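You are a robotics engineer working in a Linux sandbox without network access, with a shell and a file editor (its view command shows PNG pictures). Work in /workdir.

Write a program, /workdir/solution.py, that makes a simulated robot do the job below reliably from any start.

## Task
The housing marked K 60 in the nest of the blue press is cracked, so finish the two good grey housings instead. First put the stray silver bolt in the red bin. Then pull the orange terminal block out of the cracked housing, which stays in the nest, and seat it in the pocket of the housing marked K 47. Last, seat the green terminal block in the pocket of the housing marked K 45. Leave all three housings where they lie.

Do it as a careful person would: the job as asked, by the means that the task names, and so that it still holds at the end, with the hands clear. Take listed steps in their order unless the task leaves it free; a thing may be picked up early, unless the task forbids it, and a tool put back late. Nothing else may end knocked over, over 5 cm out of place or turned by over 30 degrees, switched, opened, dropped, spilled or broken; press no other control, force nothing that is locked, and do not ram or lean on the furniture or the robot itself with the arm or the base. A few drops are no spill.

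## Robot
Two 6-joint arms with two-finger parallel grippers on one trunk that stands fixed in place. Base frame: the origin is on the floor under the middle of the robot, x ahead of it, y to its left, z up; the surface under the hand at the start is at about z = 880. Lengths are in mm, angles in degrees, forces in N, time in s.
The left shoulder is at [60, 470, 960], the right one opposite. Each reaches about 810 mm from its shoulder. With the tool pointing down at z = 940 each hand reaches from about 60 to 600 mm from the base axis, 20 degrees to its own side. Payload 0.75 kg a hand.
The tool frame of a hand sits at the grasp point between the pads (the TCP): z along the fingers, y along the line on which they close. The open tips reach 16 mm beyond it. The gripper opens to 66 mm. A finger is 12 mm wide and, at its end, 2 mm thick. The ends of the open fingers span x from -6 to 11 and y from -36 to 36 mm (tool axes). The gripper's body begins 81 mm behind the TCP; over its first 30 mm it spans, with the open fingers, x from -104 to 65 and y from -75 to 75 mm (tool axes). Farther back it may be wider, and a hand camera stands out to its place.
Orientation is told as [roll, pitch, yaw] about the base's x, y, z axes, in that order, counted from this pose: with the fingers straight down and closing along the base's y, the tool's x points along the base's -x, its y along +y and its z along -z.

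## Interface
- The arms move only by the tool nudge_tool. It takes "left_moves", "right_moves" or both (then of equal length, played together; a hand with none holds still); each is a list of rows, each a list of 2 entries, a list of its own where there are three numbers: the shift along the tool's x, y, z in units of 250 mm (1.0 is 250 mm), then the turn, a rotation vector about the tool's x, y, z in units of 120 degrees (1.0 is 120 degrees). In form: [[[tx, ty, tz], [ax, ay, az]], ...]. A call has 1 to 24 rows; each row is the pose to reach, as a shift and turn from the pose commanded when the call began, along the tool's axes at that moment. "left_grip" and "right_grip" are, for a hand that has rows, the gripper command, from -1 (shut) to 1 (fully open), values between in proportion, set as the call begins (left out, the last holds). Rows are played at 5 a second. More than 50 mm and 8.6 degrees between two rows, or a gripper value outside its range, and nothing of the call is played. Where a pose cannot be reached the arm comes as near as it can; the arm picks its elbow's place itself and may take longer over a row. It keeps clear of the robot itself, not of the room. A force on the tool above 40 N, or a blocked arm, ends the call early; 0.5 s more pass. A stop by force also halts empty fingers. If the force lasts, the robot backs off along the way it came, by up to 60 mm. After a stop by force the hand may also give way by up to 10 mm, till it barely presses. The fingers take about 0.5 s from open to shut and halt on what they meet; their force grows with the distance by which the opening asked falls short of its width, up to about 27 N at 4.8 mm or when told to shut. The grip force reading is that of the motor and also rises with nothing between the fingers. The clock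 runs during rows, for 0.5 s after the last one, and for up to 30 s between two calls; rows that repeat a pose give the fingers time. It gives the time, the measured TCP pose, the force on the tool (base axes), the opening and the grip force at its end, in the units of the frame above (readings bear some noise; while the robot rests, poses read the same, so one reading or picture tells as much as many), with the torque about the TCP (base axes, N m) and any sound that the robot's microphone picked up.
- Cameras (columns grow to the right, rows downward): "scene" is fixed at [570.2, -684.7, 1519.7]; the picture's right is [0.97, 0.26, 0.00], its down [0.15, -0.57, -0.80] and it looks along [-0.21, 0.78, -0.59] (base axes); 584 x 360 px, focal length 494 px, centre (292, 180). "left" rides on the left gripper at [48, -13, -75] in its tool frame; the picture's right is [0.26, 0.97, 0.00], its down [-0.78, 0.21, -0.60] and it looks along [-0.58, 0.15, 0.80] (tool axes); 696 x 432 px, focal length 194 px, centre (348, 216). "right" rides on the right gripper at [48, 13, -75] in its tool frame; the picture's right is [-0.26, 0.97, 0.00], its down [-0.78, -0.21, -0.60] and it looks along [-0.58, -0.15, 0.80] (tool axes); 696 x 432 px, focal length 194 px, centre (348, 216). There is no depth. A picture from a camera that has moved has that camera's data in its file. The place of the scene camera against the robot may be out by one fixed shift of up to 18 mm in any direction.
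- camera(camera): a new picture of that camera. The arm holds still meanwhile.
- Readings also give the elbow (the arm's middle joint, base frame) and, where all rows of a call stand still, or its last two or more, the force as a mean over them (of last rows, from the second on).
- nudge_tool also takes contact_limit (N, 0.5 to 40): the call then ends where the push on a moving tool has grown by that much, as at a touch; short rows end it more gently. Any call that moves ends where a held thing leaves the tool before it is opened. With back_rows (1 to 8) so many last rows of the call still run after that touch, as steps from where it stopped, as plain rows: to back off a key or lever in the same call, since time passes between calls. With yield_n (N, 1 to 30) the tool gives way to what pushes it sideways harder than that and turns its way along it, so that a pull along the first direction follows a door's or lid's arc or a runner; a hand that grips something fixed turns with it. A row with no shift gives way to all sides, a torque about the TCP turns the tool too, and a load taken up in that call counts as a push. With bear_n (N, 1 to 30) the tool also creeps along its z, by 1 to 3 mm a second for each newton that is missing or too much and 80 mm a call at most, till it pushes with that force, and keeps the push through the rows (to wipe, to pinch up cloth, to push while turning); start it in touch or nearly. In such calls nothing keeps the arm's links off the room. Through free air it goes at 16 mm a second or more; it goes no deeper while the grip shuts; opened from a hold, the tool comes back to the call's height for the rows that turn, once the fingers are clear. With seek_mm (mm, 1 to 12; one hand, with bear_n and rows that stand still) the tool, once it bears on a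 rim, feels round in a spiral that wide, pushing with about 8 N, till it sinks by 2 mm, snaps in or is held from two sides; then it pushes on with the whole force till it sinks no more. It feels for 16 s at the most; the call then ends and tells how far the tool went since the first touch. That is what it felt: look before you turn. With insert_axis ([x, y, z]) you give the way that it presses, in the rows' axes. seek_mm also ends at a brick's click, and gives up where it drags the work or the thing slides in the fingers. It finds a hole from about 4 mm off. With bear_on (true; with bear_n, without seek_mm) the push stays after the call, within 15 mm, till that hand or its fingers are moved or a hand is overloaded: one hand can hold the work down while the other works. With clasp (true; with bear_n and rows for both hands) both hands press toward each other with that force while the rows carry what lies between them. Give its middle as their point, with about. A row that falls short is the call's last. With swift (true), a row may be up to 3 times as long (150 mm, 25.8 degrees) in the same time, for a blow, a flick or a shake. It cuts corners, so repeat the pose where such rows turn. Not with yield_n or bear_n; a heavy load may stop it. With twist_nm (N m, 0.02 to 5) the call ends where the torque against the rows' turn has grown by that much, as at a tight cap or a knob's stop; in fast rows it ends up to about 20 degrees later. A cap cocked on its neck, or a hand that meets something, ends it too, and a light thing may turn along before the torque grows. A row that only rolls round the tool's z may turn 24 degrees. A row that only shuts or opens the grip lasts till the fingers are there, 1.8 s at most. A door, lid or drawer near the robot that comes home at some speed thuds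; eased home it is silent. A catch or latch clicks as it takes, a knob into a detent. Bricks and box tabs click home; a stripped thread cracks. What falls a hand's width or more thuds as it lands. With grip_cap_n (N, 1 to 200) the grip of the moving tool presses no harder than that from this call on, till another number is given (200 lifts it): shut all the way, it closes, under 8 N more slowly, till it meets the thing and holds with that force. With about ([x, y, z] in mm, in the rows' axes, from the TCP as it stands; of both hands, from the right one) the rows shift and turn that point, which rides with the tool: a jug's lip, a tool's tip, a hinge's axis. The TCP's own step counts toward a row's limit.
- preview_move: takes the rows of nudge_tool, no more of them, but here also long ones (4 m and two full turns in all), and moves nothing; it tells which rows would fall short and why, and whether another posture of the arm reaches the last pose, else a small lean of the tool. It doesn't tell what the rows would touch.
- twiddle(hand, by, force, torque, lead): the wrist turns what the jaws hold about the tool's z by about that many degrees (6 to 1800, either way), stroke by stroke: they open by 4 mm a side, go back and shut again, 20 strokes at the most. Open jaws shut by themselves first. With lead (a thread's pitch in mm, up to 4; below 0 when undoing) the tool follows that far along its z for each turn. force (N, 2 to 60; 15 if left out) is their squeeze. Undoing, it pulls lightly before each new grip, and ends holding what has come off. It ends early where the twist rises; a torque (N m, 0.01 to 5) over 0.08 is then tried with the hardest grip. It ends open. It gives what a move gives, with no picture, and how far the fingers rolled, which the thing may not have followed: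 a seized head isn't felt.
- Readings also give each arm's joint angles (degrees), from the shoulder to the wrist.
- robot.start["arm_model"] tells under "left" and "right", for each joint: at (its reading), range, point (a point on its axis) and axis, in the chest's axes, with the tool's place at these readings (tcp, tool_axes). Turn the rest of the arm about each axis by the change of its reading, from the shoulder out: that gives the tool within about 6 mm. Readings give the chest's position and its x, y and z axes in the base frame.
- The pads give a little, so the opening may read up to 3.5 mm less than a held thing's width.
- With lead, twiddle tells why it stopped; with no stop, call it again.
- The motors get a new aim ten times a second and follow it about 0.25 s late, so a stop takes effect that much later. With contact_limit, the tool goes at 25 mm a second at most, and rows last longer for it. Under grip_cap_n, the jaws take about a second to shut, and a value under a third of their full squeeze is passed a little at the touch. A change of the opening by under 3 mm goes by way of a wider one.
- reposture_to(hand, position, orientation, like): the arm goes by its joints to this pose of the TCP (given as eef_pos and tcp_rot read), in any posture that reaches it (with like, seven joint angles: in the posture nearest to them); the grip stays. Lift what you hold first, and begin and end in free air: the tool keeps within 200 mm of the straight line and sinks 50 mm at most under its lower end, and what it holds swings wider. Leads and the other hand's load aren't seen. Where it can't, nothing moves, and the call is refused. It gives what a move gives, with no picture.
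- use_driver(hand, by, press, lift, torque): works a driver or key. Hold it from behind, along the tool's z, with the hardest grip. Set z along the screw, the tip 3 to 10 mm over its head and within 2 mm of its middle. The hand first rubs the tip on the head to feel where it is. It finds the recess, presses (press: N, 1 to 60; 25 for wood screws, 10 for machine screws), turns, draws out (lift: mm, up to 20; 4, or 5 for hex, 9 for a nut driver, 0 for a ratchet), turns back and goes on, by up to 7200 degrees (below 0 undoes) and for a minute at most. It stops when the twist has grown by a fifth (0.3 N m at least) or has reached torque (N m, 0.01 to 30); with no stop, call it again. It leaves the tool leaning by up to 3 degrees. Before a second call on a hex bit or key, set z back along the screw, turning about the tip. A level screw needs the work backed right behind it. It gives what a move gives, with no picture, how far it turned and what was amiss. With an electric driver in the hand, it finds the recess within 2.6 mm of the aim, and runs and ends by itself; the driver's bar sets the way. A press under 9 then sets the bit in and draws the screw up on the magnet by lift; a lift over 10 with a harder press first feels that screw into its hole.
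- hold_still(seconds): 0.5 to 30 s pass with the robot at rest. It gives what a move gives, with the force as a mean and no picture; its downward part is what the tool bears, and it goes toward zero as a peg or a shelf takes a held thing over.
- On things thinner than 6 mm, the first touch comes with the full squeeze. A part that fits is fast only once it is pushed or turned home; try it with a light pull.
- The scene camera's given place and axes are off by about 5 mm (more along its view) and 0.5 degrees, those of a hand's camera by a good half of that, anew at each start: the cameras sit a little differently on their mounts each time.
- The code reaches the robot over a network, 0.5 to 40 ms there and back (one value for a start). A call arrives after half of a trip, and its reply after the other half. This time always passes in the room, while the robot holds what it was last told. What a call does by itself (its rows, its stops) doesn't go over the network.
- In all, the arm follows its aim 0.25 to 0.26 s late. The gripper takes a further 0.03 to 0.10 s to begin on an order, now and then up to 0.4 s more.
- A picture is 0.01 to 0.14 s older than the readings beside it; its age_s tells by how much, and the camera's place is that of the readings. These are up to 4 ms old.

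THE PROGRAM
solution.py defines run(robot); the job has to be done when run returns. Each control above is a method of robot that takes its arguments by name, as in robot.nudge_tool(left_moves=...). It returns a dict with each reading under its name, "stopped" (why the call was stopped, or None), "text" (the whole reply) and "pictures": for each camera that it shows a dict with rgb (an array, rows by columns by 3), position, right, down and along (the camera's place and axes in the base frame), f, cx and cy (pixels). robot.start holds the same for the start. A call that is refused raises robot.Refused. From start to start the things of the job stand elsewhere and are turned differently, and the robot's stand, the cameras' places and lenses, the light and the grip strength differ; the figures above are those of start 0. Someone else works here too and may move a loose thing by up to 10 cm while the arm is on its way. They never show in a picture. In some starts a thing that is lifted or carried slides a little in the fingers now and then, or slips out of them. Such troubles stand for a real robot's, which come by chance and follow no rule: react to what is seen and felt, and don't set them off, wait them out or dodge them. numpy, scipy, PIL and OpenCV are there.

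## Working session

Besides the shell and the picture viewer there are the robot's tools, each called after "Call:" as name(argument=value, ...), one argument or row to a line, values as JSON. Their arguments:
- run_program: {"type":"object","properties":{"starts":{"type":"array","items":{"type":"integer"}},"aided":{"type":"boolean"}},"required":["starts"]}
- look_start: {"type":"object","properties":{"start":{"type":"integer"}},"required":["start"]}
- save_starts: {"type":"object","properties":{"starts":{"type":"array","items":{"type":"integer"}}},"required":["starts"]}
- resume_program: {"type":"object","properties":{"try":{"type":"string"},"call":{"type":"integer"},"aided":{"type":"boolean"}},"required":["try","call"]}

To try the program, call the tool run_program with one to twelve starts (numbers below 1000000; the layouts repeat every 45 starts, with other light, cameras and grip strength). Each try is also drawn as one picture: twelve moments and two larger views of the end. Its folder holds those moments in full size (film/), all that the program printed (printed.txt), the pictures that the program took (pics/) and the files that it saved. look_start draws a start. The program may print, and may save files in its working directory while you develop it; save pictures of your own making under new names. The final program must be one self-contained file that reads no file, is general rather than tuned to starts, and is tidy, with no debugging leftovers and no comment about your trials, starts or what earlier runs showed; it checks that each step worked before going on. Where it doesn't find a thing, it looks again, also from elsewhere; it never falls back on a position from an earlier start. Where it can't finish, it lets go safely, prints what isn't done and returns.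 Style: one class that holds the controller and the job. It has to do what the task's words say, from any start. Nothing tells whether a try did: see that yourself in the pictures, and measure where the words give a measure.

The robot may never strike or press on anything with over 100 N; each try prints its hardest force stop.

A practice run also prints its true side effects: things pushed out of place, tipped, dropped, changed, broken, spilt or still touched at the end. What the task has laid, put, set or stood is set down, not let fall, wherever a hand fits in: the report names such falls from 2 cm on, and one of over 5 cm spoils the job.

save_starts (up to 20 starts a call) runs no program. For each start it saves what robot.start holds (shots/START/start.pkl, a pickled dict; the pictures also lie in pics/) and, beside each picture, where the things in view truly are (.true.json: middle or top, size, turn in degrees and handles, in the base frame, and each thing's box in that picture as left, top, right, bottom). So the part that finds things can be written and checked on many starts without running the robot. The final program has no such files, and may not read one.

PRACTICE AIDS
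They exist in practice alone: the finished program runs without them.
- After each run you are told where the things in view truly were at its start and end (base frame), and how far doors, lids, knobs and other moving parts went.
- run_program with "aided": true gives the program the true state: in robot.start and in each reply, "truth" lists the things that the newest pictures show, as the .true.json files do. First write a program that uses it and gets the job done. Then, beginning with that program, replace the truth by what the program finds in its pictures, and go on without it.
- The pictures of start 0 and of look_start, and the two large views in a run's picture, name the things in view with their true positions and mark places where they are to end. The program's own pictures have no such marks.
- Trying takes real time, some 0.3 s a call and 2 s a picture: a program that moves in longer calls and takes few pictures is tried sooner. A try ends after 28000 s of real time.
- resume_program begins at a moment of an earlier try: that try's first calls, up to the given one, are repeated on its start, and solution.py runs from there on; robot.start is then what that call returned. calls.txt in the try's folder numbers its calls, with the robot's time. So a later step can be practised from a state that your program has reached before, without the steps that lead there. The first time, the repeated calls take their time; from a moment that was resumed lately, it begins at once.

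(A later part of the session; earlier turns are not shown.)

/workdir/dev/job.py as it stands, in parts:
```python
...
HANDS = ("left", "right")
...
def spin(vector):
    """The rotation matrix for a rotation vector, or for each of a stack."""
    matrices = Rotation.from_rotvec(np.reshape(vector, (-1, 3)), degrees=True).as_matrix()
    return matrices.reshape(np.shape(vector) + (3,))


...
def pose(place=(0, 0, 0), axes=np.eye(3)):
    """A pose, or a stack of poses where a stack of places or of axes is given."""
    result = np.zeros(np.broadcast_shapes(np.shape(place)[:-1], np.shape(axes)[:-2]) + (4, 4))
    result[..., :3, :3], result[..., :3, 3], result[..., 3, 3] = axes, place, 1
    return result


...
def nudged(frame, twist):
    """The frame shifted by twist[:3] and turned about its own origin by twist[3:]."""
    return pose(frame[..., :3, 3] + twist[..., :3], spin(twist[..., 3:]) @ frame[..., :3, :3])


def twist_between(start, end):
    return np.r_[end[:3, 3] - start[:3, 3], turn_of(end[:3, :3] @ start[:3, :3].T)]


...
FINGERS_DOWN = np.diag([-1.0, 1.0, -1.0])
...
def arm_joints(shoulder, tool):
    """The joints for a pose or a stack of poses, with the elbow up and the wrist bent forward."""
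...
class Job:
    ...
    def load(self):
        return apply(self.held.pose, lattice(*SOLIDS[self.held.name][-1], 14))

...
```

```bash
cd /workdir; sed -n 1,175p runs/013_start8/trace.txt | cut -c1-190
```

```text
  0  > survey  t=0
  1   > park  t=0
  1   > park  t=0
  3    travel <313 470 1126.1 y180 t180> err [-4.8  3.   4.1] q [  2  -9  86  -1 102   1] bias [0. 0. 0.]
  3   > park  t=6
  5    travel <313 -470 1126.1 y180 t180> err [-2.6 -2.9  6. ] q [ -2  -9  85   1 102  -1] bias [0. 0. 0.]
  6   > park  t=12
  7   travel <408 146 1011.0 y135 t180> err [-0.2 -0.7  8.4] q [-43  34  54   0  90   2] bias [0. 0. 0.]
  8   name_housing <392 169 900.0 y-55 t0> -> [-13.3   4.6   0. ]
  8   > park  t=21
  9    travel <313 470 1126.1 y180 t180> err [-2.1  3.2  4.8] q [ -1 -10  87   3 100  -1] bias [ 1.9 -3.6  0.8]
 10   travel <438 -280 1011.0 y-150 t180> err [-0.8  0.1  5.2] q [26 23 71  1 85 -4] bias [0. 0. 0.]
 11   name_housing <435 -256 900.0 y-90 t0> -> [-15.6  -0.6   0. ]
 11  > bin_bolt  t=29
 11   > find_stray_bolt  t=29
 12    travel <422 -255 1011.0 y-150 t180> err [0.4 0.2 2. ] q [30 23 72  2 84  0] bias [ 0.5 -1.4 -0.1]
 13    see_housing True <418 -258 900.0 y-94 t0> [0.86 269 115]
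 13    see_bin True <368 -57 880.0 y51 t0> [0.90 28 0]
 14    travel <418 -254 1011.0 y-60 t180> err [-0.7  1.3  4.9] q [ 30  22  73   2  83 -90] bias [ 0.  -1.5 -0.2]
 15    see_housing True <417 -257 900.0 y-94 t0> [0.89 276 107]
 15    see_bin True <366 -56 880.0 y51 t0> [0.76 110 0]
 17    travel <421 -259 1011.0 y120 t180> err [0.3 0.8 5.2] q [30 22 73  1 84 90] bias [ 0.  -0.9 -0.2]
 18    see_housing True <418 -258 900.0 y-94 t0> [0.82 254 110]
 18    see_bin False <366 -56 880.0 y51 t0> [0.88 15 0]
 18    find_bolt  -> ([ 424.9 -211.   902.8   54.6  -12.9],0.60)
 18   > pick bolt (bolt) t=42
 18    best_grasp bolt (bolt) -> {hand=right pose=<4 0 7.7 y-180 t152> opening=28.00 cost=0.58}
 18    best_grasp bolt (bolt,bin) -> {hand=right pose=<8 0 8.5 y-180 t167> opening=28.00 cost=0.12}
 19    travel <422 -216 989.5 y-125 t165> err [-0.2  1.8  3.7] q [ 32  18  84   8  62 -25] bias [ 0.2 -1.1  0.2]
 20    see_housing True <415 -257 900.0 y-94 t0> [0.13 10 -17]
 20    see_bolt True <422 -210 902.8 y54 t14> [0.13 10 -17]
 20    see_bin True <365 -56 880.0 y50 t0> [0.88 88 0]
 20    best_grasp bolt (bolt) -> {hand=right pose=<4 0 7.7 y-180 t151> opening=20.00 cost=0.51}
 20    best_grasp bolt (bolt,bin) -> {hand=right pose=<8 0 8.5 y-180 t166> opening=28.00 cost=-0.28}
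 22    move <422 -209 959.4 y-126 t165> 15 err [-1.4  2.1  4.9] q [ 32  21  87   9  58 -26] bias [-0.7 -1.7 -0.8]
 23    see_housing True <415 -257 900.0 y-94 t0> [0.81 168 58]
 23    see_bolt True <422 -210 902.8 y54 t15> [0.81 168 58]
 23    see_bin True <365 -56 880.0 y51 t0> [0.91 42 0]
 24    move <425 -205 934.2 y-126 t166> 15 err [-0.8  2.   1.2] q [ 33  24  88   9  55 -25] bias [-0.9 -1.7 -0.9]
 25    see_housing True <415 -257 900.0 y-94 t0> [0.83 161 55]
 25    see_bolt True <420 -211 902.7 y54 t15> [0.83 161 55]
 25    see_bin True <365 -56 880.0 y50 t0> [0.89 31 0]
 26    move <423 -206 919.2 y-126 t166> 15 err [-0.7  1.5  1.6] q [ 33  25  89   9  53 -25] bias [-1.  -1.6 -0.9]
 27    see_housing True <415 -257 900.0 y-94 t0> [0.78 155 57]
 27    see_bolt True <422 -208 902.8 y57 t16> [0.78 155 57]
 27    see_bin True <365 -55 880.0 y50 t0> [0.83 25 0]
 28    move <425 -204 909.1 y-123 t167> 5 err [-1.8  1.9 -0. ] q [ 33  27  89  10  52 -30] bias [-0.8 -1.7 -0.7]
 29    see_housing True <414 -257 900.0 y-94 t0> [0.83 130 49]
 29    see_bolt True <421 -209 902.8 y58 t16> [0.83 130 49]
 29    see_bin True <365 -55 880.0 y50 t0> [0.78 21 0]
 30    move <424 -204 909.2 y-122 t167> 5 err [-1.3  2.1  0.4] q [ 33  27  89  10  53 -30] bias [-0.9 -1.5 -0.7]
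 31    see_housing True <415 -257 900.0 y-94 t0> [0.79 124 51]
 31    see_bolt True <422 -209 902.8 y57 t17> [0.79 124 51]
 31    see_bin True <365 -55 880.0 y50 t0> [0.81 22 0]
 32    move <425 -204 909.1 y-123 t168> 5 err [-1.9  2.1 -0.4] q [ 33  27  88   9  53 -29] bias [-1.  -1.4 -0.8]
 33    see_housing True <414 -257 900.0 y-94 t0> [0.80 126 49]
 33    see_bolt True <421 -209 902.9 y58 t17> [0.80 126 49]
 33    see_bin True <365 -55 880.0 y50 t0> [0.81 21 0]
 36   travel <347 -61 1016.0 y-160 t165> err [-2.7  2.1 -0.4] q [58 31 62 -8 75 39] bias [-0.8 -1.3 -0.7]
 37   see_bin True <354 -61 880.0 y51 t0> [0.84 51 0]
 38   travel <339 -66 1001.0 y-159 t165> err [-1.  -0.2  2. ] q [59 29 68 -8 71 40] bias [-0.8 -1.3 -0.7]
 38   > lay_down <353 -61 906.0 y-159 t165> t=71
 39    move <353 -61 931.0 y-159 t165> err [-0.8  2.8  0.6] q [57 34 73 -8 60 40] bias [-0.8 -1.3 -0.7]
 40    move <353 -61 914.0 y-159 t165> 8 err [-1.3  1.9  1.3] q [58 35 75 -9 58 41] bias [-0.8 -1.3 -0.7]
 41    move <353 -61 905.0 y-159 t165> 4 err [-0.1  3.6  6.3] q [58 35 75 -9 56 41] bias [-0.8 -1.3 -0.7]
 41    > release 14 t=76
 44  > pull_orange  t=80
 45   travel <571 -90 1008.4 y-150 t135> err [-1.9  1.8 -0.3] q [38 40 58 -7 37 13] bias [-0.8 -1.3 -0.7]
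 47   see_nest True <657 -82 930.0 y-94 t0> [0.72 214 72]
 47   see_bin False <354 -61 880.0 y51 t0> [0.00 0 0]
 47   > pick orange (orange,K 60) t=84
 47    best_grasp orange (orange,K 60) -> {hand=right pose=<1 -11 20.1 y-86 t125> opening=52.33 cost=6.28}
 47    best_grasp orange (orange,K 60,bin) -> {hand=right pose=<1 -11 20.1 y-86 t125> opening=52.33 cost=6.28}
 48    travel <610 -82 1031.0 y-180 t125> err [-0.3  1.2  5.6] q [ 45  53  36 -43  54  60] bias [-0.8 -2.9 -0.3]
 49    see_nest True <658 -80 930.0 y-92 t0> [0.77 228 76]
 49    see_bin False <354 -61 880.0 y51 t0> [0.00 0 0]
 49    best_grasp orange (orange,K 60) -> {hand=right pose=<1 -11 20.1 y-86 t125> opening=52.33 cost=6.03}
 49    best_grasp orange (orange,K 60,bin) -> {hand=right pose=<1 -11 20.1 y-86 t125> opening=52.33 cost=6.03}
 51    move <630 -81 1001.0 y-178 t125> 15 err [-1.5  2.2 -2.7] q [ 43  57  36 -41  49  60] bias [-1.7 -4.  -0.5]
 52    see_nest True <657 -79 930.0 y-92 t0> [0.70 210 61]
 52    see_bin False <354 -61 880.0 y51 t0> [0.00 0 0]
 53    move <645 -80 976.0 y-178 t125> 15 err [-1.8  0.6 -4.9] q [ 42  61  33 -41  47  60] bias [-1.5 -4.  -0.6]
 54    see_nest True <657 -79 930.0 y-92 t0> [0.63 190 45]
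 54    see_bin False <354 -61 880.0 y51 t0> [0.00 0 0]
 55    move <645 -79 961.0 y-178 t125> 15 err [-0.8  0.5 -2.8] q [ 42  61  34 -43  45  63] bias [-1.3 -4.1 -0.6]
 56    see_nest True <657 -79 930.0 y-92 t0> [0.63 152 22]
 56    see_bin False <354 -61 880.0 y51 t0> [0.00 0 0]
 57    move <646 -79 951.0 y-178 t125> 5 err [-0.9  2.3 -0.2] q [ 42  62  35 -44  45  63] bias [-0.9 -4.  -0.6]
 58    see_nest True <657 -79 930.0 y-92 t0> [0.66 123 13]
 58    see_bin False <354 -61 880.0 y51 t0> [0.00 0 0]
 59    move <646 -79 951.0 y-178 t125> 5 err [-0.8  2.5  0.2] q [ 42  62  35 -44  45  63] bias [-0.7 -4.1 -0.4]
 60    see_nest True <657 -79 930.0 y-92 t0> [0.65 121 15]
 60    see_bin False <354 -61 880.0 y51 t0> [0.00 0 0]
 61    move <646 -79 951.0 y-178 t125> 5 err [-1.2  2.2 -0. ] q [ 42  62  35 -44  44  64] bias [-0.7 -4.  -0.3]
 62    see_nest True <657 -79 930.0 y-92 t0> [0.65 121 11]
 62    see_bin False <354 -61 880.0 y51 t0> [0.00 0 0]
 64   move <645 -77 973.3 y-178 t126> 4 err [-1.   1.4 -8.6] q [ 42  62  32 -41  47  60] bias [-0.6 -4.  -0.3]
 66   see_held_block True [  9.   -0.1  22.9  93.1 -92.6 -51.1] [0.67 56 6]
 66  > seat orange K 47 t=102
 66   > set_down [  60.2 -470.   960.1] t=102
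 68    travel <495 -404 954.0 y90 t125> err [-2.4  1.7 -4.2] q [ 27  43  68 -43  96 122] bias [-0.6 -4.  -0.3]
 68    > lay_down <495 -414 914.0 y90 t125> t=110
 69     move <495 -414 939.0 y90 t125> err [-2.2  1.8 -3.9] q [ 26  43  71 -44  93 124] bias [-0.6 -4.  -0.3]
 70     move <495 -414 922.0 y90 t125> 8 err [-1.5  3.1 -2.5] q [ 26  44  71 -43  92 125] bias [-0.6 -4.  -0.3]
 71     move <495 -414 913.0 y90 t125> 4 err [-0.3  2.3  3. ] q [ 26  45  72 -44  91 126] bias [-0.6 -4.  -0.3]
 71     > release 14 t=114
 73  > seat orange K 47 t=117
 73   > find_loose_block orange t=117
 75    travel <498 -425 1011.0 y180 t180> err [-2.4  0.6 -1.5] q [ 4 27 67  5 86  3] bias [-0.6 -4.  -0.3]
 76    find_block  -> {pose=<499 -426 890.4 y175 t2> share=0.71 count=76 marks=24.08 cover=0.91 score=2.02 sure=True}
 76    see_block True <494 -425 892.9 y175 t0> [0.22 17 -1]
 76    see_bin False <354 -61 880.0 y51 t0> [0.00 0 0]
 76   > pick orange (orange) t=124
 76    best_grasp orange (orange) -> {hand=right pose=<1 -0 20.4 y-0 t165> opening=40.60 cost=-0.43}
 76    best_grasp orange (orange,bin) -> {hand=right pose=<1 -0 20.4 y-0 t165> opening=40.60 cost=-0.43}
 77    travel <481 -424 993.3 y175 t165> err [-0.1  1.4 -0.4] q [ 6 14 90  2 59 10] bias [ 2.  -3.7  2. ]
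 78    see_block True <496 -420 892.9 y176 t0> [0.75 80 22]
 78    see_bin False <354 -61 880.0 y51 t0> [0.00 0 0]
 78    best_grasp orange (orange) -> {hand=right pose=<1 -0 20.4 y-0 t165> opening=40.60 cost=-0.57}
 78    best_grasp orange (orange,bin) -> {hand=right pose=<1 -0 20.4 y-0 t165> opening=40.60 cost=-0.57}
 80    move <489 -420 963.3 y176 t165> 15 err [-0.1  2.2 -0.5] q [ 7 18 90 -1 56 12] bias [-0.8 -1.6  0.6]
 81    see_block True <497 -419 892.9 y175 t0> [0.77 82 23]
 81    see_bin False <354 -61 880.0 y51 t0> [0.00 0 0]
 82    move <495 -419 938.3 y175 t165> 15 err [-0.7  3.1 -1. ] q [ 8 21 91 -2 53 13] bias [-0.6 -1.   0.1]
 83    see_block True <496 -419 892.9 y176 t0> [0.83 96 24]
 83    see_bin False <354 -61 880.0 y51 t0> [0.00 0 0]
 84    move <495 -419 923.3 y176 t165> 15 err [-1.1  2.2 -0.7] q [ 7 22 93 -1 50 12] bias [-0.5 -1.5  0.4]
 85    see_block True <496 -420 892.9 y175 t0> [0.81 82 26]
 85    see_bin False <354 -61 880.0 y51 t0> [0.00 0 0]
 86    move <495 -420 913.3 y175 t165> 5 err [-0.9  2.2 -0.5] q [ 7 23 94 -1 48 13] bias [-0.3 -1.6  0.5]
 87    see_block True <497 -420 892.9 y176 t0> [0.77 85 25]
 87    see_bin False <354 -61 880.0 y51 t0> [0.00 0 0]
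 88    move <495 -420 913.3 y176 t165> 5 err [ 0.   3.4 -0.1] q [ 7 23 95  0 47 12] bias [-0.4 -1.7  0.4]
 89    see_block True <496 -420 892.9 y176 t0> [0.77 84 25]
 89    see_bin False <354 -61 880.0 y51 t0> [0.00 0 0]
 90    move <495 -420 913.3 y176 t165> 5 err [0.7 2.8 0.3] q [ 7 23 94 -1 47 12] bias [-0.3 -1.6  0.4]
 91    see_block True <497 -420 892.9 y176 t0> [0.81 88 26]
 91    see_bin False <354 -61 880.0 y51 t0> [0.00 0 0]
 94   see_held_block True [   4.5   -0.1   19.9 -176.6    0.2   23.9] [0.83 89 27]
 94   > insert K 47 t=140
 95    travel <415 -264 976.3 y-94 t165> err [0.3 0.8 2.5] q [ 22  18  87  18  69 -70] bias [-0.6 -1.7  0.4]
 96    see_held_block True [   4.4   -0.2   20.3 -176.2   -0.    23.6] [0.75 80 18]
 96    see_housing True <419 -257 900.0 y-94 t0> [0.11 6 -8]
 96    misfit K 47 130 -> [ 4.3 -2.8 57.1  1.8  1.6 -0.1]
 97    move <419 -258 949.6 y-94 t165> err [-0.4  0.8  0.5] q [ 23  22  87  18  67 -70] bias [-0.7 -0.8 -1.1]
 98    see_held_block True [   4.6   -0.    19.9 -176.8    0.2   24.1] [0.79 84 27]
 98    see_housing True <418 -257 900.0 y-94 t0> [0.76 129 43]
 98    misfit K 47 15 -> [-0.4 -0.4 28.8 -0.9  0.3  0.5]
 99    move <419 -258 937.3 y-94 t164> 6 err [-0.6  0.5  0.5] q [ 23  23  89  18  64 -70] bias [-0.7 -0.7 -1.1]
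100    see_held_block True [   4.4    0.1   20.1 -177.4    0.4   23.7] [0.76 81 26]
100    see_housing True <419 -257 900.0 y-94 t0> [0.73 113 37]
100    misfit K 47 -> [-1.  -1.1 16.4 -1.1  0.9  0.2]
101    move <419 -258 937.4 y-94 t165> 6 err [-1.2  2.   3.5] q [ 23  22  89  17  64 -70] bias [-0.7 -0.6 -1.1]
102    see_held_block True [   4.5    0.    20.  -177.3    0.2   23.8] [0.74 79 25]
102    see_housing True <419 -257 900.0 y-94 t0> [0.77 125 45]
102    misfit K 47 -> [-2.2 -1.1 19.3  0.   0.5  0.3]
103    move <419 -258 937.4 y-94 t165> 6 err [-1.3  1.6  0.2] q [ 23  22  90  18  64 -70] bias [-0.9 -0.7 -1.1]
104    see_held_block True [   4.5    0.1   20.  -177.5    0.5   23.6] [0.76 81 24]
104    see_housing True <418 -257 900.0 y-94 t0> [0.73 116 40]
104    misfit K 47 -> [-1.7 -1.5 16.5 -0.3  0.8  0.3]
105    move <419 -258 937.4 y-94 t165> 6 err [-0.8  2.4  1.5] q [ 23  22  90  17  64 -70] bias [-0.7 -0.6 -1.1]
106    see_held_block True [   4.5    0.    20.  -177.2    0.3   23.6] [0.75 80 27]
106    see_housing True <418 -257 900.0 y-94 t0> [0.70 112 41]
106    misfit K 47 -> [-2.6 -0.8 17.4  0.1  0.5  0.3]
107    move <419 -258 937.4 y-94 t165> 6 err [-0.2  0.8  0.6] q [ 23  22  90  18  63 -70] bias [-0.8 -0.8 -1.1]
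108    see_held_block True [   4.5   -0.    20.  -176.9    0.2   23.8] [0.78 83 22]
108    see_housing True <419 -257 900.0 y-94 t0> [0.73 111 35]
108    misfit K 47 -> [-1.  -0.5 16.7  0.2  0.6 -0. ]
109    move <419 -258 937.3 y-94 t165> 6 err [-0.2  2.2  1. ] q [ 23  23  89  18  64 -70] bias [-0.7 -0.7 -1.1]
110    see_held_block True [   4.5    0.1   19.9 -177.4    0.4   23.7] [0.84 90 30]
110    see_housing True <418 -257 900.0 y-94 t0> [0.71 113 42]
110    misfit K 47 -> [-2.4 -0.4 17.  -0.6  0.8  0.4]
111    move <419 -258 930.3 y-94 t165> 4 err [-1.   2.3  3.5] q [ 23  23  90  18  62 -70] bias [-0.7 -0.7 -1.2]
112    see_held_block True [   4.5    0.1   20.  -177.4    0.3   24.1] [0.71 76 18]
112    see_housing True <419 -257 900.0 y-94 t0> [0.73 113 40]
```

```bash
cd /workdir/dev; cat > t9.py <<'E'
import pickle,sys,numpy as np
from job import *
np.set_printoptions(suppress=True,linewidth=250,precision=2)
log=pickle.load(open(sys.argv[1]+'/log.pkl','rb'))
st=log[0][2]
def rd(s,h): return pose(s[h+'_eef_pos'],Rotation.from_euler('xyz',s[h+'_tcp_rot'],degrees=True).as_matrix()@FINGERS_DOWN)
sh={h:np.array(st['chest position'])+st['arm_model'][h]['point'][1] for h in HANDS}
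aim={h:rd(st,h) for h in HANDS}
print({h:st[h+'_tcp_rot'] for h in HANDS})
prev={h:arm_joints(sh[h],aim[h]) for h in HANDS}
a,b=map(int,sys.argv[2:4])
for i,(n,kw,o) in enumerate(log):
    if n!='nudge_tool': continue
    for h in HANDS:
        if h+'_moves' in kw:
            t,r=kw[h+'_moves'][-1]; aim[h]=aim[h]@pose(np.array(t)*250,spin(np.array(r)*120))
            q=arm_joints(sh[h],rd(o,h)); qa=arm_joints(sh[h],aim[h])
            if a<=i<b: print(i,h[0],'dq',q-prev[h],'q-qa',q-qa,'x-xa',twist_between(aim[h],rd(o,h)).round(1))
            prev[h]=q
E
python t9.py ../runs/013_start8 0 112
```

```text
{'left': [0.6, 0.3, 0.0], 'right': [-0.5, 0.2, 0.0]}
2 l dq [ 62.45 -50.69  69.06  -1.2  -20.61  62.3 ] q-qa [ 1.34  0.74  0.39 -1.13 -0.49  1.16] x-xa [ 3.1  2.  -5.1 -1.1  0.6 -0.1]
3 l dq [ 0.12 -0.16  0.19 -0.   -0.03  0.12] q-qa [ 1.47  0.58  0.58 -1.14 -0.52  1.28] x-xa [ 2.3  2.5 -5.4 -1.1  0.6 -0.1]
4 r dq [-61.53 -31.93  38.92   1.46  -9.09 -61.12] q-qa [-1.59  1.09 -0.26  1.27  0.   -1.15] x-xa [ 3.9 -2.6 -3.3  1.2  0.8 -0.1]
5 r dq [-0.   -0.03  0.06 -0.   -0.03 -0.  ] q-qa [-1.59  1.06 -0.2   1.27 -0.03 -1.15] x-xa [ 3.8 -2.6 -3.5  1.2  0.8 -0.1]
7 l dq [-44.47  43.7  -31.88   0.73 -11.24   0.77] q-qa [ 0.26 -0.49  0.04 -0.54  0.22  0.  ] x-xa [-0.8  1.1  3.8 -0.6  0.2  0.2]
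9 l dq [ 41.54 -44.04  32.45   3.05   9.82  -3.2 ] q-qa [ 1.57  0.62  0.4  -1.17 -0.9   1.37] x-xa [ 3.9  2.7 -4.8 -1.1  0.2 -0.1]
10 r dq [ 28.21  32.17 -14.02  -0.63 -17.24  -2.25] q-qa [-0.44 -0.46  0.5   0.85  0.26 -0.16] x-xa [-2.8 -1.7  0.8  0.6  0.6 -0.3]
12 r dq [ 3.4  -0.04  0.78  0.97 -0.58  3.3 ] q-qa [-0.45  1.03 -0.44  0.34  0.45 -0.46] x-xa [ 2.1 -1.2 -5.2 -0.2  1.1 -0. ]
14 r dq [  0.52  -1.33   1.22   0.2   -0.8  -89.68] q-qa [-0.36  1.48 -0.27  0.65  0.09 -0.09] x-xa [ 2.2  0.9 -9.3 -0.1  1.4 -0.3]
16 r dq [ -0.55   0.08  -0.29  -0.41   0.24 152.79] q-qa [-0.11 -0.6   0.44  0.54 -0.17 -0.52] x-xa [-2.   0.   2.2  0.6 -0.   0.4]
17 r dq [-0.12  0.17 -0.12 -0.18  0.14 26.7 ] q-qa [-0.15 -0.56  0.35  0.5  -0.1  -0.44] x-xa [-1.7 -0.2  2.3  0.6 -0.   0.2]
19 r dq [   2.56   -3.78   11.25    6.38  -21.48 -114.69] q-qa [-0.15 -0.55 -0.27  0.36 -0.04 -0.11] x-xa [ 1.   0.6  6.1  0.7 -0.6 -0.1]
21 r dq [ 0.02  0.12  0.16  0.02 -0.05 -0.02] q-qa [-0.13 -0.44 -0.11  0.38 -0.09 -0.13] x-xa [ 0.5  0.5  4.3  0.6 -0.4 -0.1]
22 r dq [ 0.2   2.3   2.09  1.71 -3.81 -0.66] q-qa [-0.29 -0.81 -0.34  0.68  0.38 -0.41] x-xa [ 0.6  0.2  8.3  0.9 -0.4 -0. ]
24 r dq [ 0.48  3.22  1.03 -0.33 -3.22  0.6 ] q-qa [-0.31 -0.63 -0.12  0.9  -0.09 -0.85] x-xa [ 1.3  0.9  6.1  1.  -0.4  0.2]
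26 r dq [ 0.06  0.77  1.85 -0.21 -2.46  0.25] q-qa [-0.19 -0.69 -0.2   0.59  0.15 -0.56] x-xa [ 1.   0.9  6.6  0.8 -0.4  0.1]
28 r dq [-0.02  1.93 -0.51  1.06 -0.09 -4.69] q-qa [-0.1  -0.6   0.61  0.74  0.15 -0.36] x-xa [-3.4 -0.7  1.6  0.4  0.4 -0. ]
30 r dq [-0.14  0.02 -0.13  0.23  0.25 -0.64] q-qa [-0.1   0.71  0.49  1.09  0.1  -0.47] x-xa [-4.   0.1 -7.9  0.1  1.5 -0.1]
32 r dq [ 0.41  0.35 -0.56 -1.15  0.68  1.73] q-qa [-0.2  -0.64  0.78  0.81 -0.26 -0.46] x-xa [-2.6 -0.9  1.3  0.6  0.2 -0.1]
34 r dq [ 0.1  -0.02 -0.02 -0.25 -0.07  0.25] q-qa [-0.1  -0.66  0.76  0.57 -0.34 -0.22] x-xa [-2.4 -0.7  1.5  0.5  0.  -0.2]
35 r dq [-0.7  -7.54 -8.77 -0.48 15.88  1.35] q-qa [ 0.    1.74  0.42  0.7  -0.   -0.61] x-xa [ -1.2   1.9 -15.6  -0.7   2.1   0.5]
36 r dq [ 25.64  11.   -17.36 -16.19   5.57  66.36] q-qa [ 0.03 -0.59  0.61  0.32 -0.13 -0.11] x-xa [-2.3 -1.3  1.4  0.2  0.2  0.1]
38 r dq [ 0.19 -2.05  5.55 -0.11 -3.76  0.77] q-qa [-0.22  1.43  0.1   0.42 -0.07 -0.11] x-xa [  0.9   0.6 -12.9  -1.1   1.1  -0.1]
39 r dq [ -1.03   5.6    5.28  -0.23 -10.95   0.21] q-qa [-0.01 -0.51 -0.34  0.67 -0.07 -0.5 ] x-xa [-0.5  2.9  6.2  1.  -0.   0.3]
40 r dq [ 0.08  0.91  1.81 -0.48 -2.51  0.47] q-qa [ 0.04 -0.63 -0.33  0.45  0.16 -0.53] x-xa [-0.5  2.2  7.1  0.8 -0.1  0.4]
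41 r dq [ 0.01  0.25  0.53 -0.22 -1.47  0.3 ] q-qa [ 0.09 -1.02 -0.67  0.39  0.12 -0.5 ] x-xa [ 0.6  4.5 12.5  1.4 -0.6  0.4]
42 r dq [ 0.04  0.55  0.13 -0.4  -0.06  0.75] q-qa [ 0.13 -0.47 -0.54 -0.01  0.07  0.24] x-xa [ 0.8  3.3  7.1  0.8 -0.5 -0.1]
43 r dq [ 1.02 -5.73 -6.96  0.75 12.72 -1.3 ] q-qa [-0.05  1.86  0.25 -0.16  0.25  0.14] x-xa [  0.5  -1.1 -17.7  -2.1   1.1  -0.2]
45 r dq [-20.45  10.31 -10.66   1.83 -31.56 -27.86] q-qa [-0.06 -0.67 -0.07  1.1   0.09 -0.54] x-xa [-1.5  0.9  7.4  0.9 -0.   0.2]
46 r dq [-0.03  0.02  0.13  0.04 -0.05 -0.04] q-qa [-0.08 -0.64  0.06  1.14  0.04 -0.58] x-xa [-1.6  0.6  6.3  0.9  0.1  0.2]
48 r dq [  6.47  12.16 -21.84 -35.95  16.46  47.64] q-qa [-0.05  1.84 -1.38  0.83  0.87 -0.78] x-xa [  2.1   1.8 -14.1  -0.8   1.3  -0.2]
50 r dq [-0.   -0.02  0.87 -0.31 -0.79  0.64] q-qa [-0.05  1.82 -0.51  0.52  0.08 -0.14] x-xa [  2.1   2.5 -18.4  -0.7   1.3  -0. ]
51 r dq [-1.81  3.96 -1.32  1.58 -4.14 -0.94] q-qa [ 0.06 -0.33  0.09  0.9   0.48 -0.36] x-xa [-2.4  0.1  1.   0.3  0.7 -0.1]
53 r dq [-1.11  4.02 -2.49  0.18 -1.6   0.02] q-qa [-0.06 -0.5   0.71  1.25  0.17 -0.73] x-xa [-2.8 -0.6 -1.6  0.1  1.   0.2]
55 r dq [ 0.03  0.87  1.12 -1.88 -1.65  2.76] q-qa [-0.2  -0.49 -0.17  0.85  0.04 -0.17] x-xa [ 0.6 -0.8  5.8  0.9  0.1 -0.2]
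57 r dq [ 0.09  0.59  0.39 -0.68 -0.86  0.71] q-qa [-0.09 -0.35 -0.84  1.3   0.33 -0.99] x-xa [0.4 1.1 7.9 0.8 0.1 0.1]
59 r dq [-0.01 -0.   -0.02  0.02  0.   -0.03] q-qa [-0.    2.1  -1.43  1.65  0.68 -1.36] x-xa [  0.1   2.3 -18.6  -0.7   1.8   0.1]
61 r dq [ 0.03 -0.17  0.46 -0.48 -0.21  0.3 ] q-qa [ 0.04  2.08 -1.31  1.3   0.6  -1.13] x-xa [  0.1   2.3 -18.6  -0.8   1.6   0.1]
63 r dq [-0.04 -0.08  0.11  0.06 -0.14 -0.05] q-qa [-0.    2.01 -1.19  1.36  0.45 -1.18] x-xa [  0.2   2.2 -18.4  -0.7   1.6   0.2]
64 r dq [ 0.03 -0.11 -2.78  2.96  2.46 -3.42] q-qa [-0.06  2.5   0.63  0.44 -0.2   0.24] x-xa [ -0.3   0.3 -35.6  -1.5   2.5  -0.1]
65 r dq [ 0.06 -0.05 -1.89  1.86  1.87 -1.81] q-qa [-0.09  0.78  1.    0.36 -0.21  0.45] x-xa [ -1.1  -1.  -17.2  -0.4   1.5  -0.2]
67 r dq [ -9.01 -16.23  10.51  -7.31  68.88  49.86] q-qa [ 0.1   1.9  -0.12  0.88 -0.46 -0.44] x-xa [  3.8   4.9 -16.2  -0.1   2.    0.8]
68 r dq [ -5.81  -2.81  27.43   3.25 -21.4   14.1 ] q-qa [ 0.06 -0.53 -0.15  0.56 -0.3  -0.36] x-xa [ 0.4  2.1  2.7  0.9 -0.2  0.3]
69 r dq [-1.09  0.29  2.42 -0.14 -2.74  1.34] q-qa [ 0.07 -0.57 -0.11  0.89 -0.32 -0.33] x-xa [-0.3  2.9  2.   1.2 -0.2  0.1]
70 r dq [-0.02  1.42  0.54  0.45 -1.56  1.28] q-qa [ 0.08 -0.57 -0.5   1.25 -0.1  -0.79] x-xa [0.  4.1 3.  1.5 0.1 0.1]
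71 r dq [ 0.    0.42  0.21 -0.48 -0.48  1.26] q-qa [ 0.07 -0.96 -0.79  0.75  0.34 -0.43] x-xa [ 1.4  3.3  8.6  1.2 -0.8 -0.2]
72 r dq [ 0.01  0.63  0.15  0.04 -0.34  0.03] q-qa [ 0.08 -0.33 -0.64  0.79  0.   -0.4 ] x-xa [ 1.2  3.4  2.9  1.1 -0.3 -0. ]
73 r dq [  3.6   -2.11 -12.59   1.21  12.71  -7.92] q-qa [-0.22 -0.32  0.27  1.02 -0.24 -0.21] x-xa [-1.5  0.  -1.3  1.   0.5 -0.1]
74 r dq [ -25.77  -16.13    7.96   47.16  -17.37 -115.09] q-qa [-0.34 -0.64 -0.12  0.68  0.42 -0.29] x-xa [-1.4 -0.3  5.7  0.7 -0.3 -0.1]
75 r dq [ 0.   -0.    0.23  0.   -0.23 -0.02] q-qa [-0.34 -0.64  0.11  0.68  0.19 -0.31] x-xa [-1.5 -0.3  4.5  0.7 -0.3 -0.1]
77 r dq [  1.71 -12.95  22.93  -2.72 -27.33   6.57] q-qa [-0.44 -0.39 -0.42  1.27  0.37 -0.67] x-xa [ 0.5  0.5  5.1  1.1 -0.3 -0.1]
79 r dq [-0.01  0.19  0.06  0.05 -0.05 -0.02] q-qa [-0.45 -0.2  -0.36  1.31  0.32 -0.69] x-xa [ 0.5  0.6  3.4  1.1 -0.1 -0.1]
80 r dq [ 1.68  3.62  0.15 -2.78 -2.54  2.07] q-qa [-0.38 -0.43  0.1   1.38  0.1  -1.04] x-xa [-1.   1.   2.5  1.1 -0.1  0.2]
82 r dq [ 0.41  3.01  1.01 -0.96 -3.27  1.33] q-qa [-0.27 -0.39 -0.29  1.33  0.18 -0.98] x-xa [ 0.8  1.7  4.3  1.  -0.3  0.2]
84 r dq [-0.36  0.86  1.95  0.61 -3.11 -0.98] q-qa [-0.07 -0.41 -0.28  1.19  0.36 -0.41] x-xa [ 0.3  2.6  4.3  1.  -0.2 -0.2]
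86 r dq [-0.08  0.79  1.02 -0.04 -1.92  0.35] q-qa [-0.2  -0.42 -0.26  1.2   0.27 -0.9 ] x-xa [ 0.7  1.6  4.3  0.9 -0.3  0.1]
88 r dq [-0.03 -0.05  0.06  0.59 -0.51 -0.54] q-qa [-0.2   0.79  0.62  1.52 -0.19 -0.93] x-xa [-3.8  1.9 -9.5  0.9  1.4  0. ]
90 r dq [ 0.04 -0.   -0.08 -0.44  0.04  0.33] q-qa [-0.29  0.84  0.31  1.31 -0.29 -0.81] x-xa [-1.6  0.9 -8.   0.8  1.  -0.1]
92 r dq [ 0.1   0.01 -0.06 -0.23  0.19  0.16] q-qa [-0.2   0.85  0.25  1.08 -0.1  -0.65] x-xa [-1.9  1.  -7.9  0.6  1.1 -0. ]
93 r dq [-0.01 -2.81 -2.45  1.34  4.76 -1.2 ] q-qa [-0.24  1.8   0.87  1.22 -0.51 -1.04] x-xa [ -3.1   1.1 -18.4   0.6   2.2   0.3]
95 r dq [ 15.    -1.38  -4.72  17.43  16.61 -80.96] q-qa [-0.3  -0.49 -0.6   0.44  0.54 -0.4 ] x-xa [ 1.4 -0.   7.   0.7 -0.5  0.1]
97 r dq [ 0.6   4.    0.07  0.05 -1.68 -0.15] q-qa [-0.37 -0.37 -0.17  0.66  0.46 -0.52] x-xa [ 0.1 -0.5  4.1  0.7  0.   0. ]
99 r dq [ 0.06  0.43  1.93  0.37 -2.79 -0.48] q-qa [-0.52 -0.35 -0.48  0.82  0.58 -0.48] x-xa [ 1.8 -0.3  5.6  0.9 -0.1 -0.2]
101 r dq [ 0.52 -0.69  0.26 -0.69 -0.56  0.44] q-qa [-0.33  1.68 -0.52  0.77  0.54 -0.75] x-xa [ 0.8  0.6 -8.8  0.   1.6  0.3]
103 r dq [-0.11  0.27  0.27  0.19 -0.26 -0.14] q-qa [-0.02 -0.45 -0.3   0.77  0.19 -0.69] x-xa [ 0.4  2.6  5.4  0.9 -0.4  0.4]
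105 r dq [ 0.13 -0.02 -0.18 -0.11 -0.    0.13] q-qa [-0.36  0.73  0.29  0.96  0.41 -0.91] x-xa [-2.5 -0.6 -6.1  0.3  1.4  0.3]
107 r dq [-0.29  0.01  0.17  0.18 -0.09 -0.22] q-qa [-0.19  0.76 -0.42  0.77  0.3  -0.77] x-xa [ 0.8  1.5 -2.7  0.5  0.7  0.3]
109 r dq [ 0.01  0.39 -0.59  0.27  0.64 -0.16] q-qa [-0.32 -0.34  0.47  0.9   0.13 -0.7 ] x-xa [-2.2 -0.5  0.8  0.7  0.4  0.1]
111 r dq [ 0.12 -0.17  1.2   0.16 -1.61 -0.06] q-qa [-0.46  0.59 -0.69  1.12  0.8  -0.72] x-xa [1.2 1.  0.1 0.8 0.9 0. ]
```

```bash
cd /workdir/dev; cat > t9.py <<'E'
import pickle,sys,numpy as np
from job import *
from scipy.optimize import least_squares
np.set_printoptions(suppress=True,linewidth=250,precision=2)
for run in sys.argv[1:]:
  log=pickle.load(open(run+'/log.pkl','rb'))
  st=log[0][2]
  def rd(s,h): return pose(s[h+'_eef_pos'],Rotation.from_euler('xyz',s[h+'_tcp_rot'],degrees=True).as_matrix()@FINGERS_DOWN)
  sh={h:np.array(st['chest position'])+st['arm_model'][h]['point'][1] for h in HANDS}
  for h in HANDS:
    rel=np.eye(4); R=[];Q=[]
    for i,(n,kw,o) in enumerate(log):
        if n=='nudge_tool' and h+'_moves' in kw:
            if o['stopped']: break
            t,r=kw[h+'_moves'][-1]; rel=rel@pose(np.array(t)*250,spin(np.array(r)*120)); R.append(rel); Q.append(arm_joints(sh[h],rd(o,h)))
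    if len(R)<15: continue
    R=np.array(R);Q=np.array(Q); d=np.diff(Q,axis=0,prepend=Q[:1]); w=np.abs(d)>0.7; sg=np.sign(d)
    def res(x): 
        qa=arm_joints(sh[h],nudged(rd(st,h),x[:6])@R)
        return ((Q-qa-x[6:12]-sg*x[12:18])*w)
    f=least_squares(lambda x:np.r_[res(x).ravel(),0.3*x[[6,9,10,11]]],np.zeros(18),loss='soft_l1',f_scale=0.2)
    print(run,h,len(R),'rot',st[h+'_tcp_rot'],'D',f.x[:6],'mid',f.x[6:12],'half',f.x[12:],'sd',np.sqrt((res(f.x)**2).sum(0)/w.sum(0)))
E
python t9.py ../runs/013_start8 ../runs/009_start17 ../runs/010_start3 ../runs/008_start17; python - <<'E'
import pickle
for s in range(0,30,3):
    st=pickle.load(open(f'/workdir/shots/{s}/start.pkl','rb')); print(s,[st[h+k] for h in('left','right') for k in ('_eef_pos','_tcp_rot')])
E
```

```text
../runs/013_start8 left 402 rot [0.6, 0.3, 0.0] D [-1.16  2.96  4.99 -1.08 -0.61 -0.08] mid [-0.    0.98  0.06  0.01  0.34  0.01] half [-0.18 -1.11 -0.42 -0.17 -0.26 -0.1 ] sd [0.09 0.54 0.33 0.14 0.23 0.17]
../runs/013_start8 right 242 rot [-0.5, 0.2, 0.0] D [-1.83 -2.68  7.74  0.88 -0.46 -0.01] mid [ 0.    1.32  0.14  0.12 -0.09 -0.08] half [-0.1  -1.   -0.46 -0.12 -0.17 -0.12] sd [0.12 0.81 0.32 0.19 0.22 0.23]
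../runs/009_start17 left 22 rot [0.5, 0.3, 0.0] D [  35.32  -93.28 -136.88   -0.34    0.2    57.74] mid [-0.    0.85  0.93  0.56 -0.04 -0.29] half [-37.3   -1.05  -0.39  -0.05  -0.25  -0.15] sd [0.02 0.17 0.24 0.12 0.23 0.14]
../runs/010_start3 right 15 rot [-0.5, 0.4, 0.1] D [ 1.5   2.1   1.11 -0.58  0.92 -0.23] mid [ 0.12  0.05  0.73 -0.71 -0.43  0.99] half [-0.03 -0.41  0.75  0.39 -0.24  0.5 ] sd [0.02 1.08 1.73 0.5  0.74 0.79]
../runs/008_start17 left 17 rot [0.5, 0.3, 0.0] D [ 253.53  150.11 -124.95   -1.09    0.04   94.95] mid [-0.    1.44 -0.16  0.55 -0.63 -0.15] half [-0.27  0.49 -0.8   0.07 -0.32 -0.31] sd [0.04 1.76 0.47 0.11 0.25 0.13]
0 [[273.0, 99.3, 1146.1], [0.6, 0.2, -0.1], [263.2, -122.5, 1147.2], [-0.5, 0.3, 0.0]]
3 [[261.0, 126.9, 1146.8], [0.5, 0.4, -0.1], [308.8, -173.7, 1146.9], [-0.5, 0.4, 0.1]]
6 [[275.0, 92.9, 1146.9], [0.5, 0.2, -0.1], [268.3, -110.1, 1146.1], [-0.6, 0.3, 0.1]]
9 [[281.1, 215.9, 1147.7], [0.3, 0.3, -0.1], [282.7, -67.4, 1146.3], [-0.5, 0.3, 0.0]]
12 [[271.0, 103.1, 1146.0], [0.5, 0.4, -0.1], [262.4, -124.2, 1146.3], [-0.5, 0.4, 0.1]]
15 [[300.5, 469.6, 1158.0], [0.1, 0.4, 0.1], [270.0, -229.5, 1147.7], [-0.4, 0.3, 0.0]]
18 [[275.0, 94.0, 1145.7], [0.7, 0.3, -0.1], [263.0, -122.0, 1146.3], [-0.5, 0.3, 0.0]]
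21 [[266.6, 115.3, 1145.8], [0.6, 0.3, -0.1], [256.0, -136.4, 1147.2], [-0.4, 0.1, 0.0]]
24 [[279.2, 78.8, 1145.4], [0.7, 0.4, -0.1], [279.9, -217.5, 1146.9], [-0.5, 0.4, 0.0]]
27 [[268.8, 108.0, 1146.5], [0.5, 0.4, -0.1], [275.7, -90.7, 1145.8], [-0.6, 0.3, 0.0]]
```

```bash
cd /workdir; sed -n '175,330p' runs/013_start8/trace.txt | grep -v see_h | cut -c1-150; grep -n "seat green" runs/013_start8/trace.txt | head -3
```

```text
112    misfit K 47 -> [-2.9 -1.7 12.3 -0.4  0.8  0.1]
113    move <419 -258 927.4 y-94 t165> 4 err [-0.3  3.4  5.7] q [ 23  23  91  18  62 -70] bias [-0.8 -0.6 -1. ]
114    misfit K 47 -> [-3.2 -0.5 12.2 -0.4  1.1  0.1]
115    move <419 -258 937.3 y-94 t165> 6 err [0.1 2.7 4.1] q [ 24  22  90  18  63 -70] bias [-0.4 -0.6 -1.1]
116    misfit K 47 -> [-2.9 -0.1 19.6 -0.2  0.6 -0.2]
117    move <419 -258 937.0 y-94 t164> 6 err [-1.1  2.3  0.6] q [ 23  22  91  18  62 -71] bias [-1.2 -0.8 -1.2]
118    misfit K 47 -> [-2.8 -0.8 16.8  1.1  0.8  0.4]
119    move <419 -258 937.4 y-94 t164> 6 err [-0.9  1.4  0.3] q [ 23  22  90  18  64 -71] bias [-0.6 -0.7 -1.2]
120    misfit K 47 -> [-1.3 -1.2 16.3 -0.8  1.   0.4]
121    move <419 -258 937.3 y-94 t165> 6 err [-0.8  1.8  0.1] q [ 24  22  90  17  63 -70] bias [-0.7 -0.6 -1.1]
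122    misfit K 47 -> [-2.3 -1.  16.1 -0.3  0.3  0.5]
123    move <419 -258 937.3 y-94 t165> 6 err [-0.4  0.5  0.4] q [ 23  22  90  17  63 -70] bias [-0.6 -0.7 -1. ]
124    misfit K 47 -> [-0.3 -0.4 16.6 -0.1  0.1  0.3]
125    move <419 -258 930.2 y-94 t164> 4 err [-1.   1.9  3.5] q [ 23  23  90  18  63 -71] bias [-0.6 -0.7 -1. ]
126    misfit K 47 -> [-2.1 -1.7 12.3 -0.6  0.9  0.4]
127    move <419 -258 927.3 y-94 t165> 4 err [0.4 3.  5.1] q [ 23  23  90  18  62 -71] bias [-0.8 -0.6 -1.1]
128    misfit K 47 -> [-3.4 -0.  11.7 -0.1  2.4 -0.3]
129    move <419 -258 937.1 y-93 t166> 6 err [-1.1  0.9 -0.6] q [ 24  23  89  16  63 -69] bias [-0.5 -0.7 -1.1]
130    misfit K 47 -> [-1.3 -0.9 15.  -0.2  1.   0.5]
131    move <419 -258 937.2 y-94 t166> 6 err [-0.6  2.7  0.5] q [ 24  23  89  16  64 -69] bias [-0.9 -0.7 -1. ]
132    misfit K 47 -> [-2.4 -0.6 17.1  0.   0.7  0.6]
133    move <419 -257 937.1 y-94 t166> 6 err [-0.6  1.9 -0. ] q [ 24  23  89  16  63 -68] bias [-0.4 -0.7 -1. ]
134    misfit K 47 -> [-2.2 -1.1 15.7 -0.1  0.7  0. ]
135    move <419 -257 937.1 y-94 t166> 6 err [0.8 2.4 2.4] q [ 24  23  89  15  64 -68] bias [-0.7 -0.7 -1. ]
136    misfit K 47 -> [-2.5  1.  18.3  1.   0.4 -0.1]
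137    move <419 -257 937.2 y-94 t166> 6 err [-0.6  2.7  1.6] q [ 24  23  88  16  65 -69] bias [-0.8 -0.8 -1.1]
138    misfit K 47 -> [-3.  -0.8 17.7 -0.5  0.7  0.5]
139    move <419 -257 937.1 y-94 t166> 6 err [-0.5  2.6  1.7] q [ 24  23  88  16  65 -68] bias [-0.7 -0.7 -1.1]
140    misfit K 47 -> [-2.9 -1.1 17.6 -0.9  0.8  0.2]
141    move <419 -257 930.1 y-94 t166> 4 err [-1.6  3.5  2.8] q [ 24  23  90  16  63 -68] bias [-0.8 -0.7 -1.1]
142    misfit K 47 -> [-3.7 -2.1 12.2 -0.3  0.8 -0.2]
143    move <419 -258 927.2 y-94 t166> 4 err [-0.5  3.9  6.2] q [ 24  23  90  16  62 -69] bias [-0.3 -0.7 -1. ]
144    misfit K 47 -> [-4.  -0.9 12.2 -0.2  0.9  0.3]
145    move <419 -257 937.1 y-94 t166> 6 err [-0.3  2.2  2.9] q [ 24  22  89  16  63 -68] bias [-0.5 -0.6 -1.1]
146    misfit K 47 -> [-2.2 -0.6 18.8  0.1  0.6  0.1]
147    move <419 -257 937.0 y-94 t166> 6 err [-1.6  1.6  0. ] q [ 24  22  90  16  63 -68] bias [-0.8 -0.7 -1.1]
148    misfit K 47 -> [-1.9 -1.5 16.  -0.1  0.9 -0.1]
149    move <419 -257 937.1 y-94 t166> 6 err [-0.7  2.5  0.1] q [ 24  22  90  16  62 -68] bias [-0.7 -0.7 -1. ]
150    misfit K 47 -> [-2.5 -0.7 16.2  0.8  0.5 -0.2]
151    move <419 -257 937.0 y-94 t166> 6 err [-0.7  0.5 -0.1] q [ 24  23  89  16  63 -69] bias [-0.7 -0.7 -1.1]
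152    misfit K 47 -> [-0.5 -0.8 16.  -0.3  0.3  0.5]
153    move <419 -257 937.0 y-94 t166> 6 err [-0.9  1.2  0.5] q [ 24  23  89  16  63 -69] bias [-0.6 -0.7 -1. ]
154    misfit K 47 -> [-1.6 -0.9 16.4 -0.4  0.7  0.6]
155    move <419 -257 937.1 y-94 t166> 6 err [-0.2  1.9  0.9] q [ 24  23  89  16  63 -69] bias [-0.6 -0.7 -0.9]
156    misfit K 47 -> [-2.2 -0.9 16.7 -0.5  0.8  0.3]
157    move <419 -257 930.1 y-94 t166> 4 err [-0.5  2.6  2.9] q [ 24  23  90  16  62 -69] bias [-0.9 -0.7 -0.9]
158    misfit K 47 -> [-2.6 -0.5 12.2  0.4  0.7  0.1]
159    move <419 -257 927.0 y-94 t166> 4 err [-0.5  2.7  6. ] q [ 24  23  90  16  62 -69] bias [-0.7 -0.7 -1. ]
160    misfit K 47 -> [-3.3 -0.6 11.8  0.   1.4  0.2]
160    XX insert K 47: the block does not enter the pocket
161  > seat orange K 47 t=187
161   > insert K 47 t=187
162    travel <419 -263 976.2 y-94 t166> err [-1.1  1.8  1.6] q [ 24  19  86  15  70 -67] bias [-0.7 -0.7 -1. ]
163    misfit K 47 130 -> [ 3.8 -1.1 54.2  0.3 -0.2  0. ]
164    move <419 -258 951.6 y-94 t165> err [-1.1  2.1  0.6] q [ 24  21  88  16  66 -69] bias [-0.7 -0.9 -0.9]
165    misfit K 47 15 -> [-2.  -1.2 28.9 -0.7  0.8  0.7]
166    move <419 -257 939.5 y-94 t166> 6 err [-1.6  1.9  0.2] q [ 24  22  90  17  63 -69] bias [-0.5 -0.8 -1. ]
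167    misfit K 47 -> [-2.2 -2.2 16.2 -0.3  0.7  0.4]
168    move <419 -257 939.5 y-94 t166> 6 err [-1.5  2.4  0.2] q [ 24  22  90  16  62 -69] bias [-0.6 -0.9 -1. ]
169    misfit K 47 -> [-2.6 -1.4 16.1  0.   0.8  0.4]
170    move <419 -257 939.5 y-94 t166> 6 err [-0.9  2.1  0.3] q [ 24  22  90  16  63 -69] bias [-0.6 -0.7 -1. ]
171    misfit K 47 -> [-2.2 -1.  16.4  0.2  0.5 -0.1]
172    move <419 -257 939.5 y-94 t166> 6 err [-0.6  2.3  0.8] q [ 24  22  90  16  62 -69] bias [-0.6 -0.8 -1. ]
173    misfit K 47 -> [-2.6 -0.8 16.7 -0.   0.7  0.1]
174    move <419 -257 939.5 y-94 t166> 6 err [-0.6  2.2  0.7] q [ 24  22  90  16  63 -69] bias [-0.7 -0.9 -1.1]
175    misfit K 47 -> [-2.4 -0.8 16.8  0.1  0.6  0.1]
176    move <419 -257 939.4 y-94 t166> 6 err [-0.9  2.7  0.9] q [ 24  22  90  16  62 -69] bias [-0.7 -0.8 -1.1]
177    misfit K 47 -> [-2.9 -1.  16.8  0.1  0.8  0. ]
178    move <419 -257 932.5 y-94 t166> 4 err [-0.5  3.6  3. ] q [ 24  22  90  17  62 -69] bias [-0.8 -0.8 -1.1]
179    misfit K 47 -> [-3.9 -0.9 12.   0.   1.2  0.1]
180    move <419 -257 929.5 y-94 t166> 4 err [-0.8  4.   5.7] q [ 24  22  90  17  62 -69] bias [-0.7 -0.7 -1. ]
181    misfit K 47 -> [-4.4 -1.1 11.8 -0.3  1.7  0.1]
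182    move <419 -257 939.5 y-94 t166> 6 err [-0.9  2.4  0.2] q [ 25  22  89  15  63 -68] bias [-0.7 -0.7 -1. ]
183    misfit K 47 -> [-2.6 -1.1 16.1  0.   0.2  0.2]
184    move <419 -257 939.4 y-94 t166> 6 err [-1.5  1.8  0.6] q [ 24  22  89  15  64 -68] bias [-0.9 -0.8 -1.1]
185    misfit K 47 -> [-1.9 -1.8 16.7 -0.4  0.4  0.6]
186    move <419 -257 939.5 y-94 t166> 6 err [-1.1  1.8  0.9] q [ 24  22  89  15  64 -68] bias [-0.7 -0.8 -1. ]
187    misfit K 47 -> [-1.9 -1.4 16.9 -0.4  0.5  0.5]
188    move <419 -257 939.5 y-94 t166> 6 err [-0.9  1.8  0.8] q [ 24  22  89  15  64 -69] bias [-0.7 -0.7 -1.1]
1309:689  > seat green K 45 t=567
1482:780  > seat green K 45 t=643
1617:847  > seat green K 45 t=686
```

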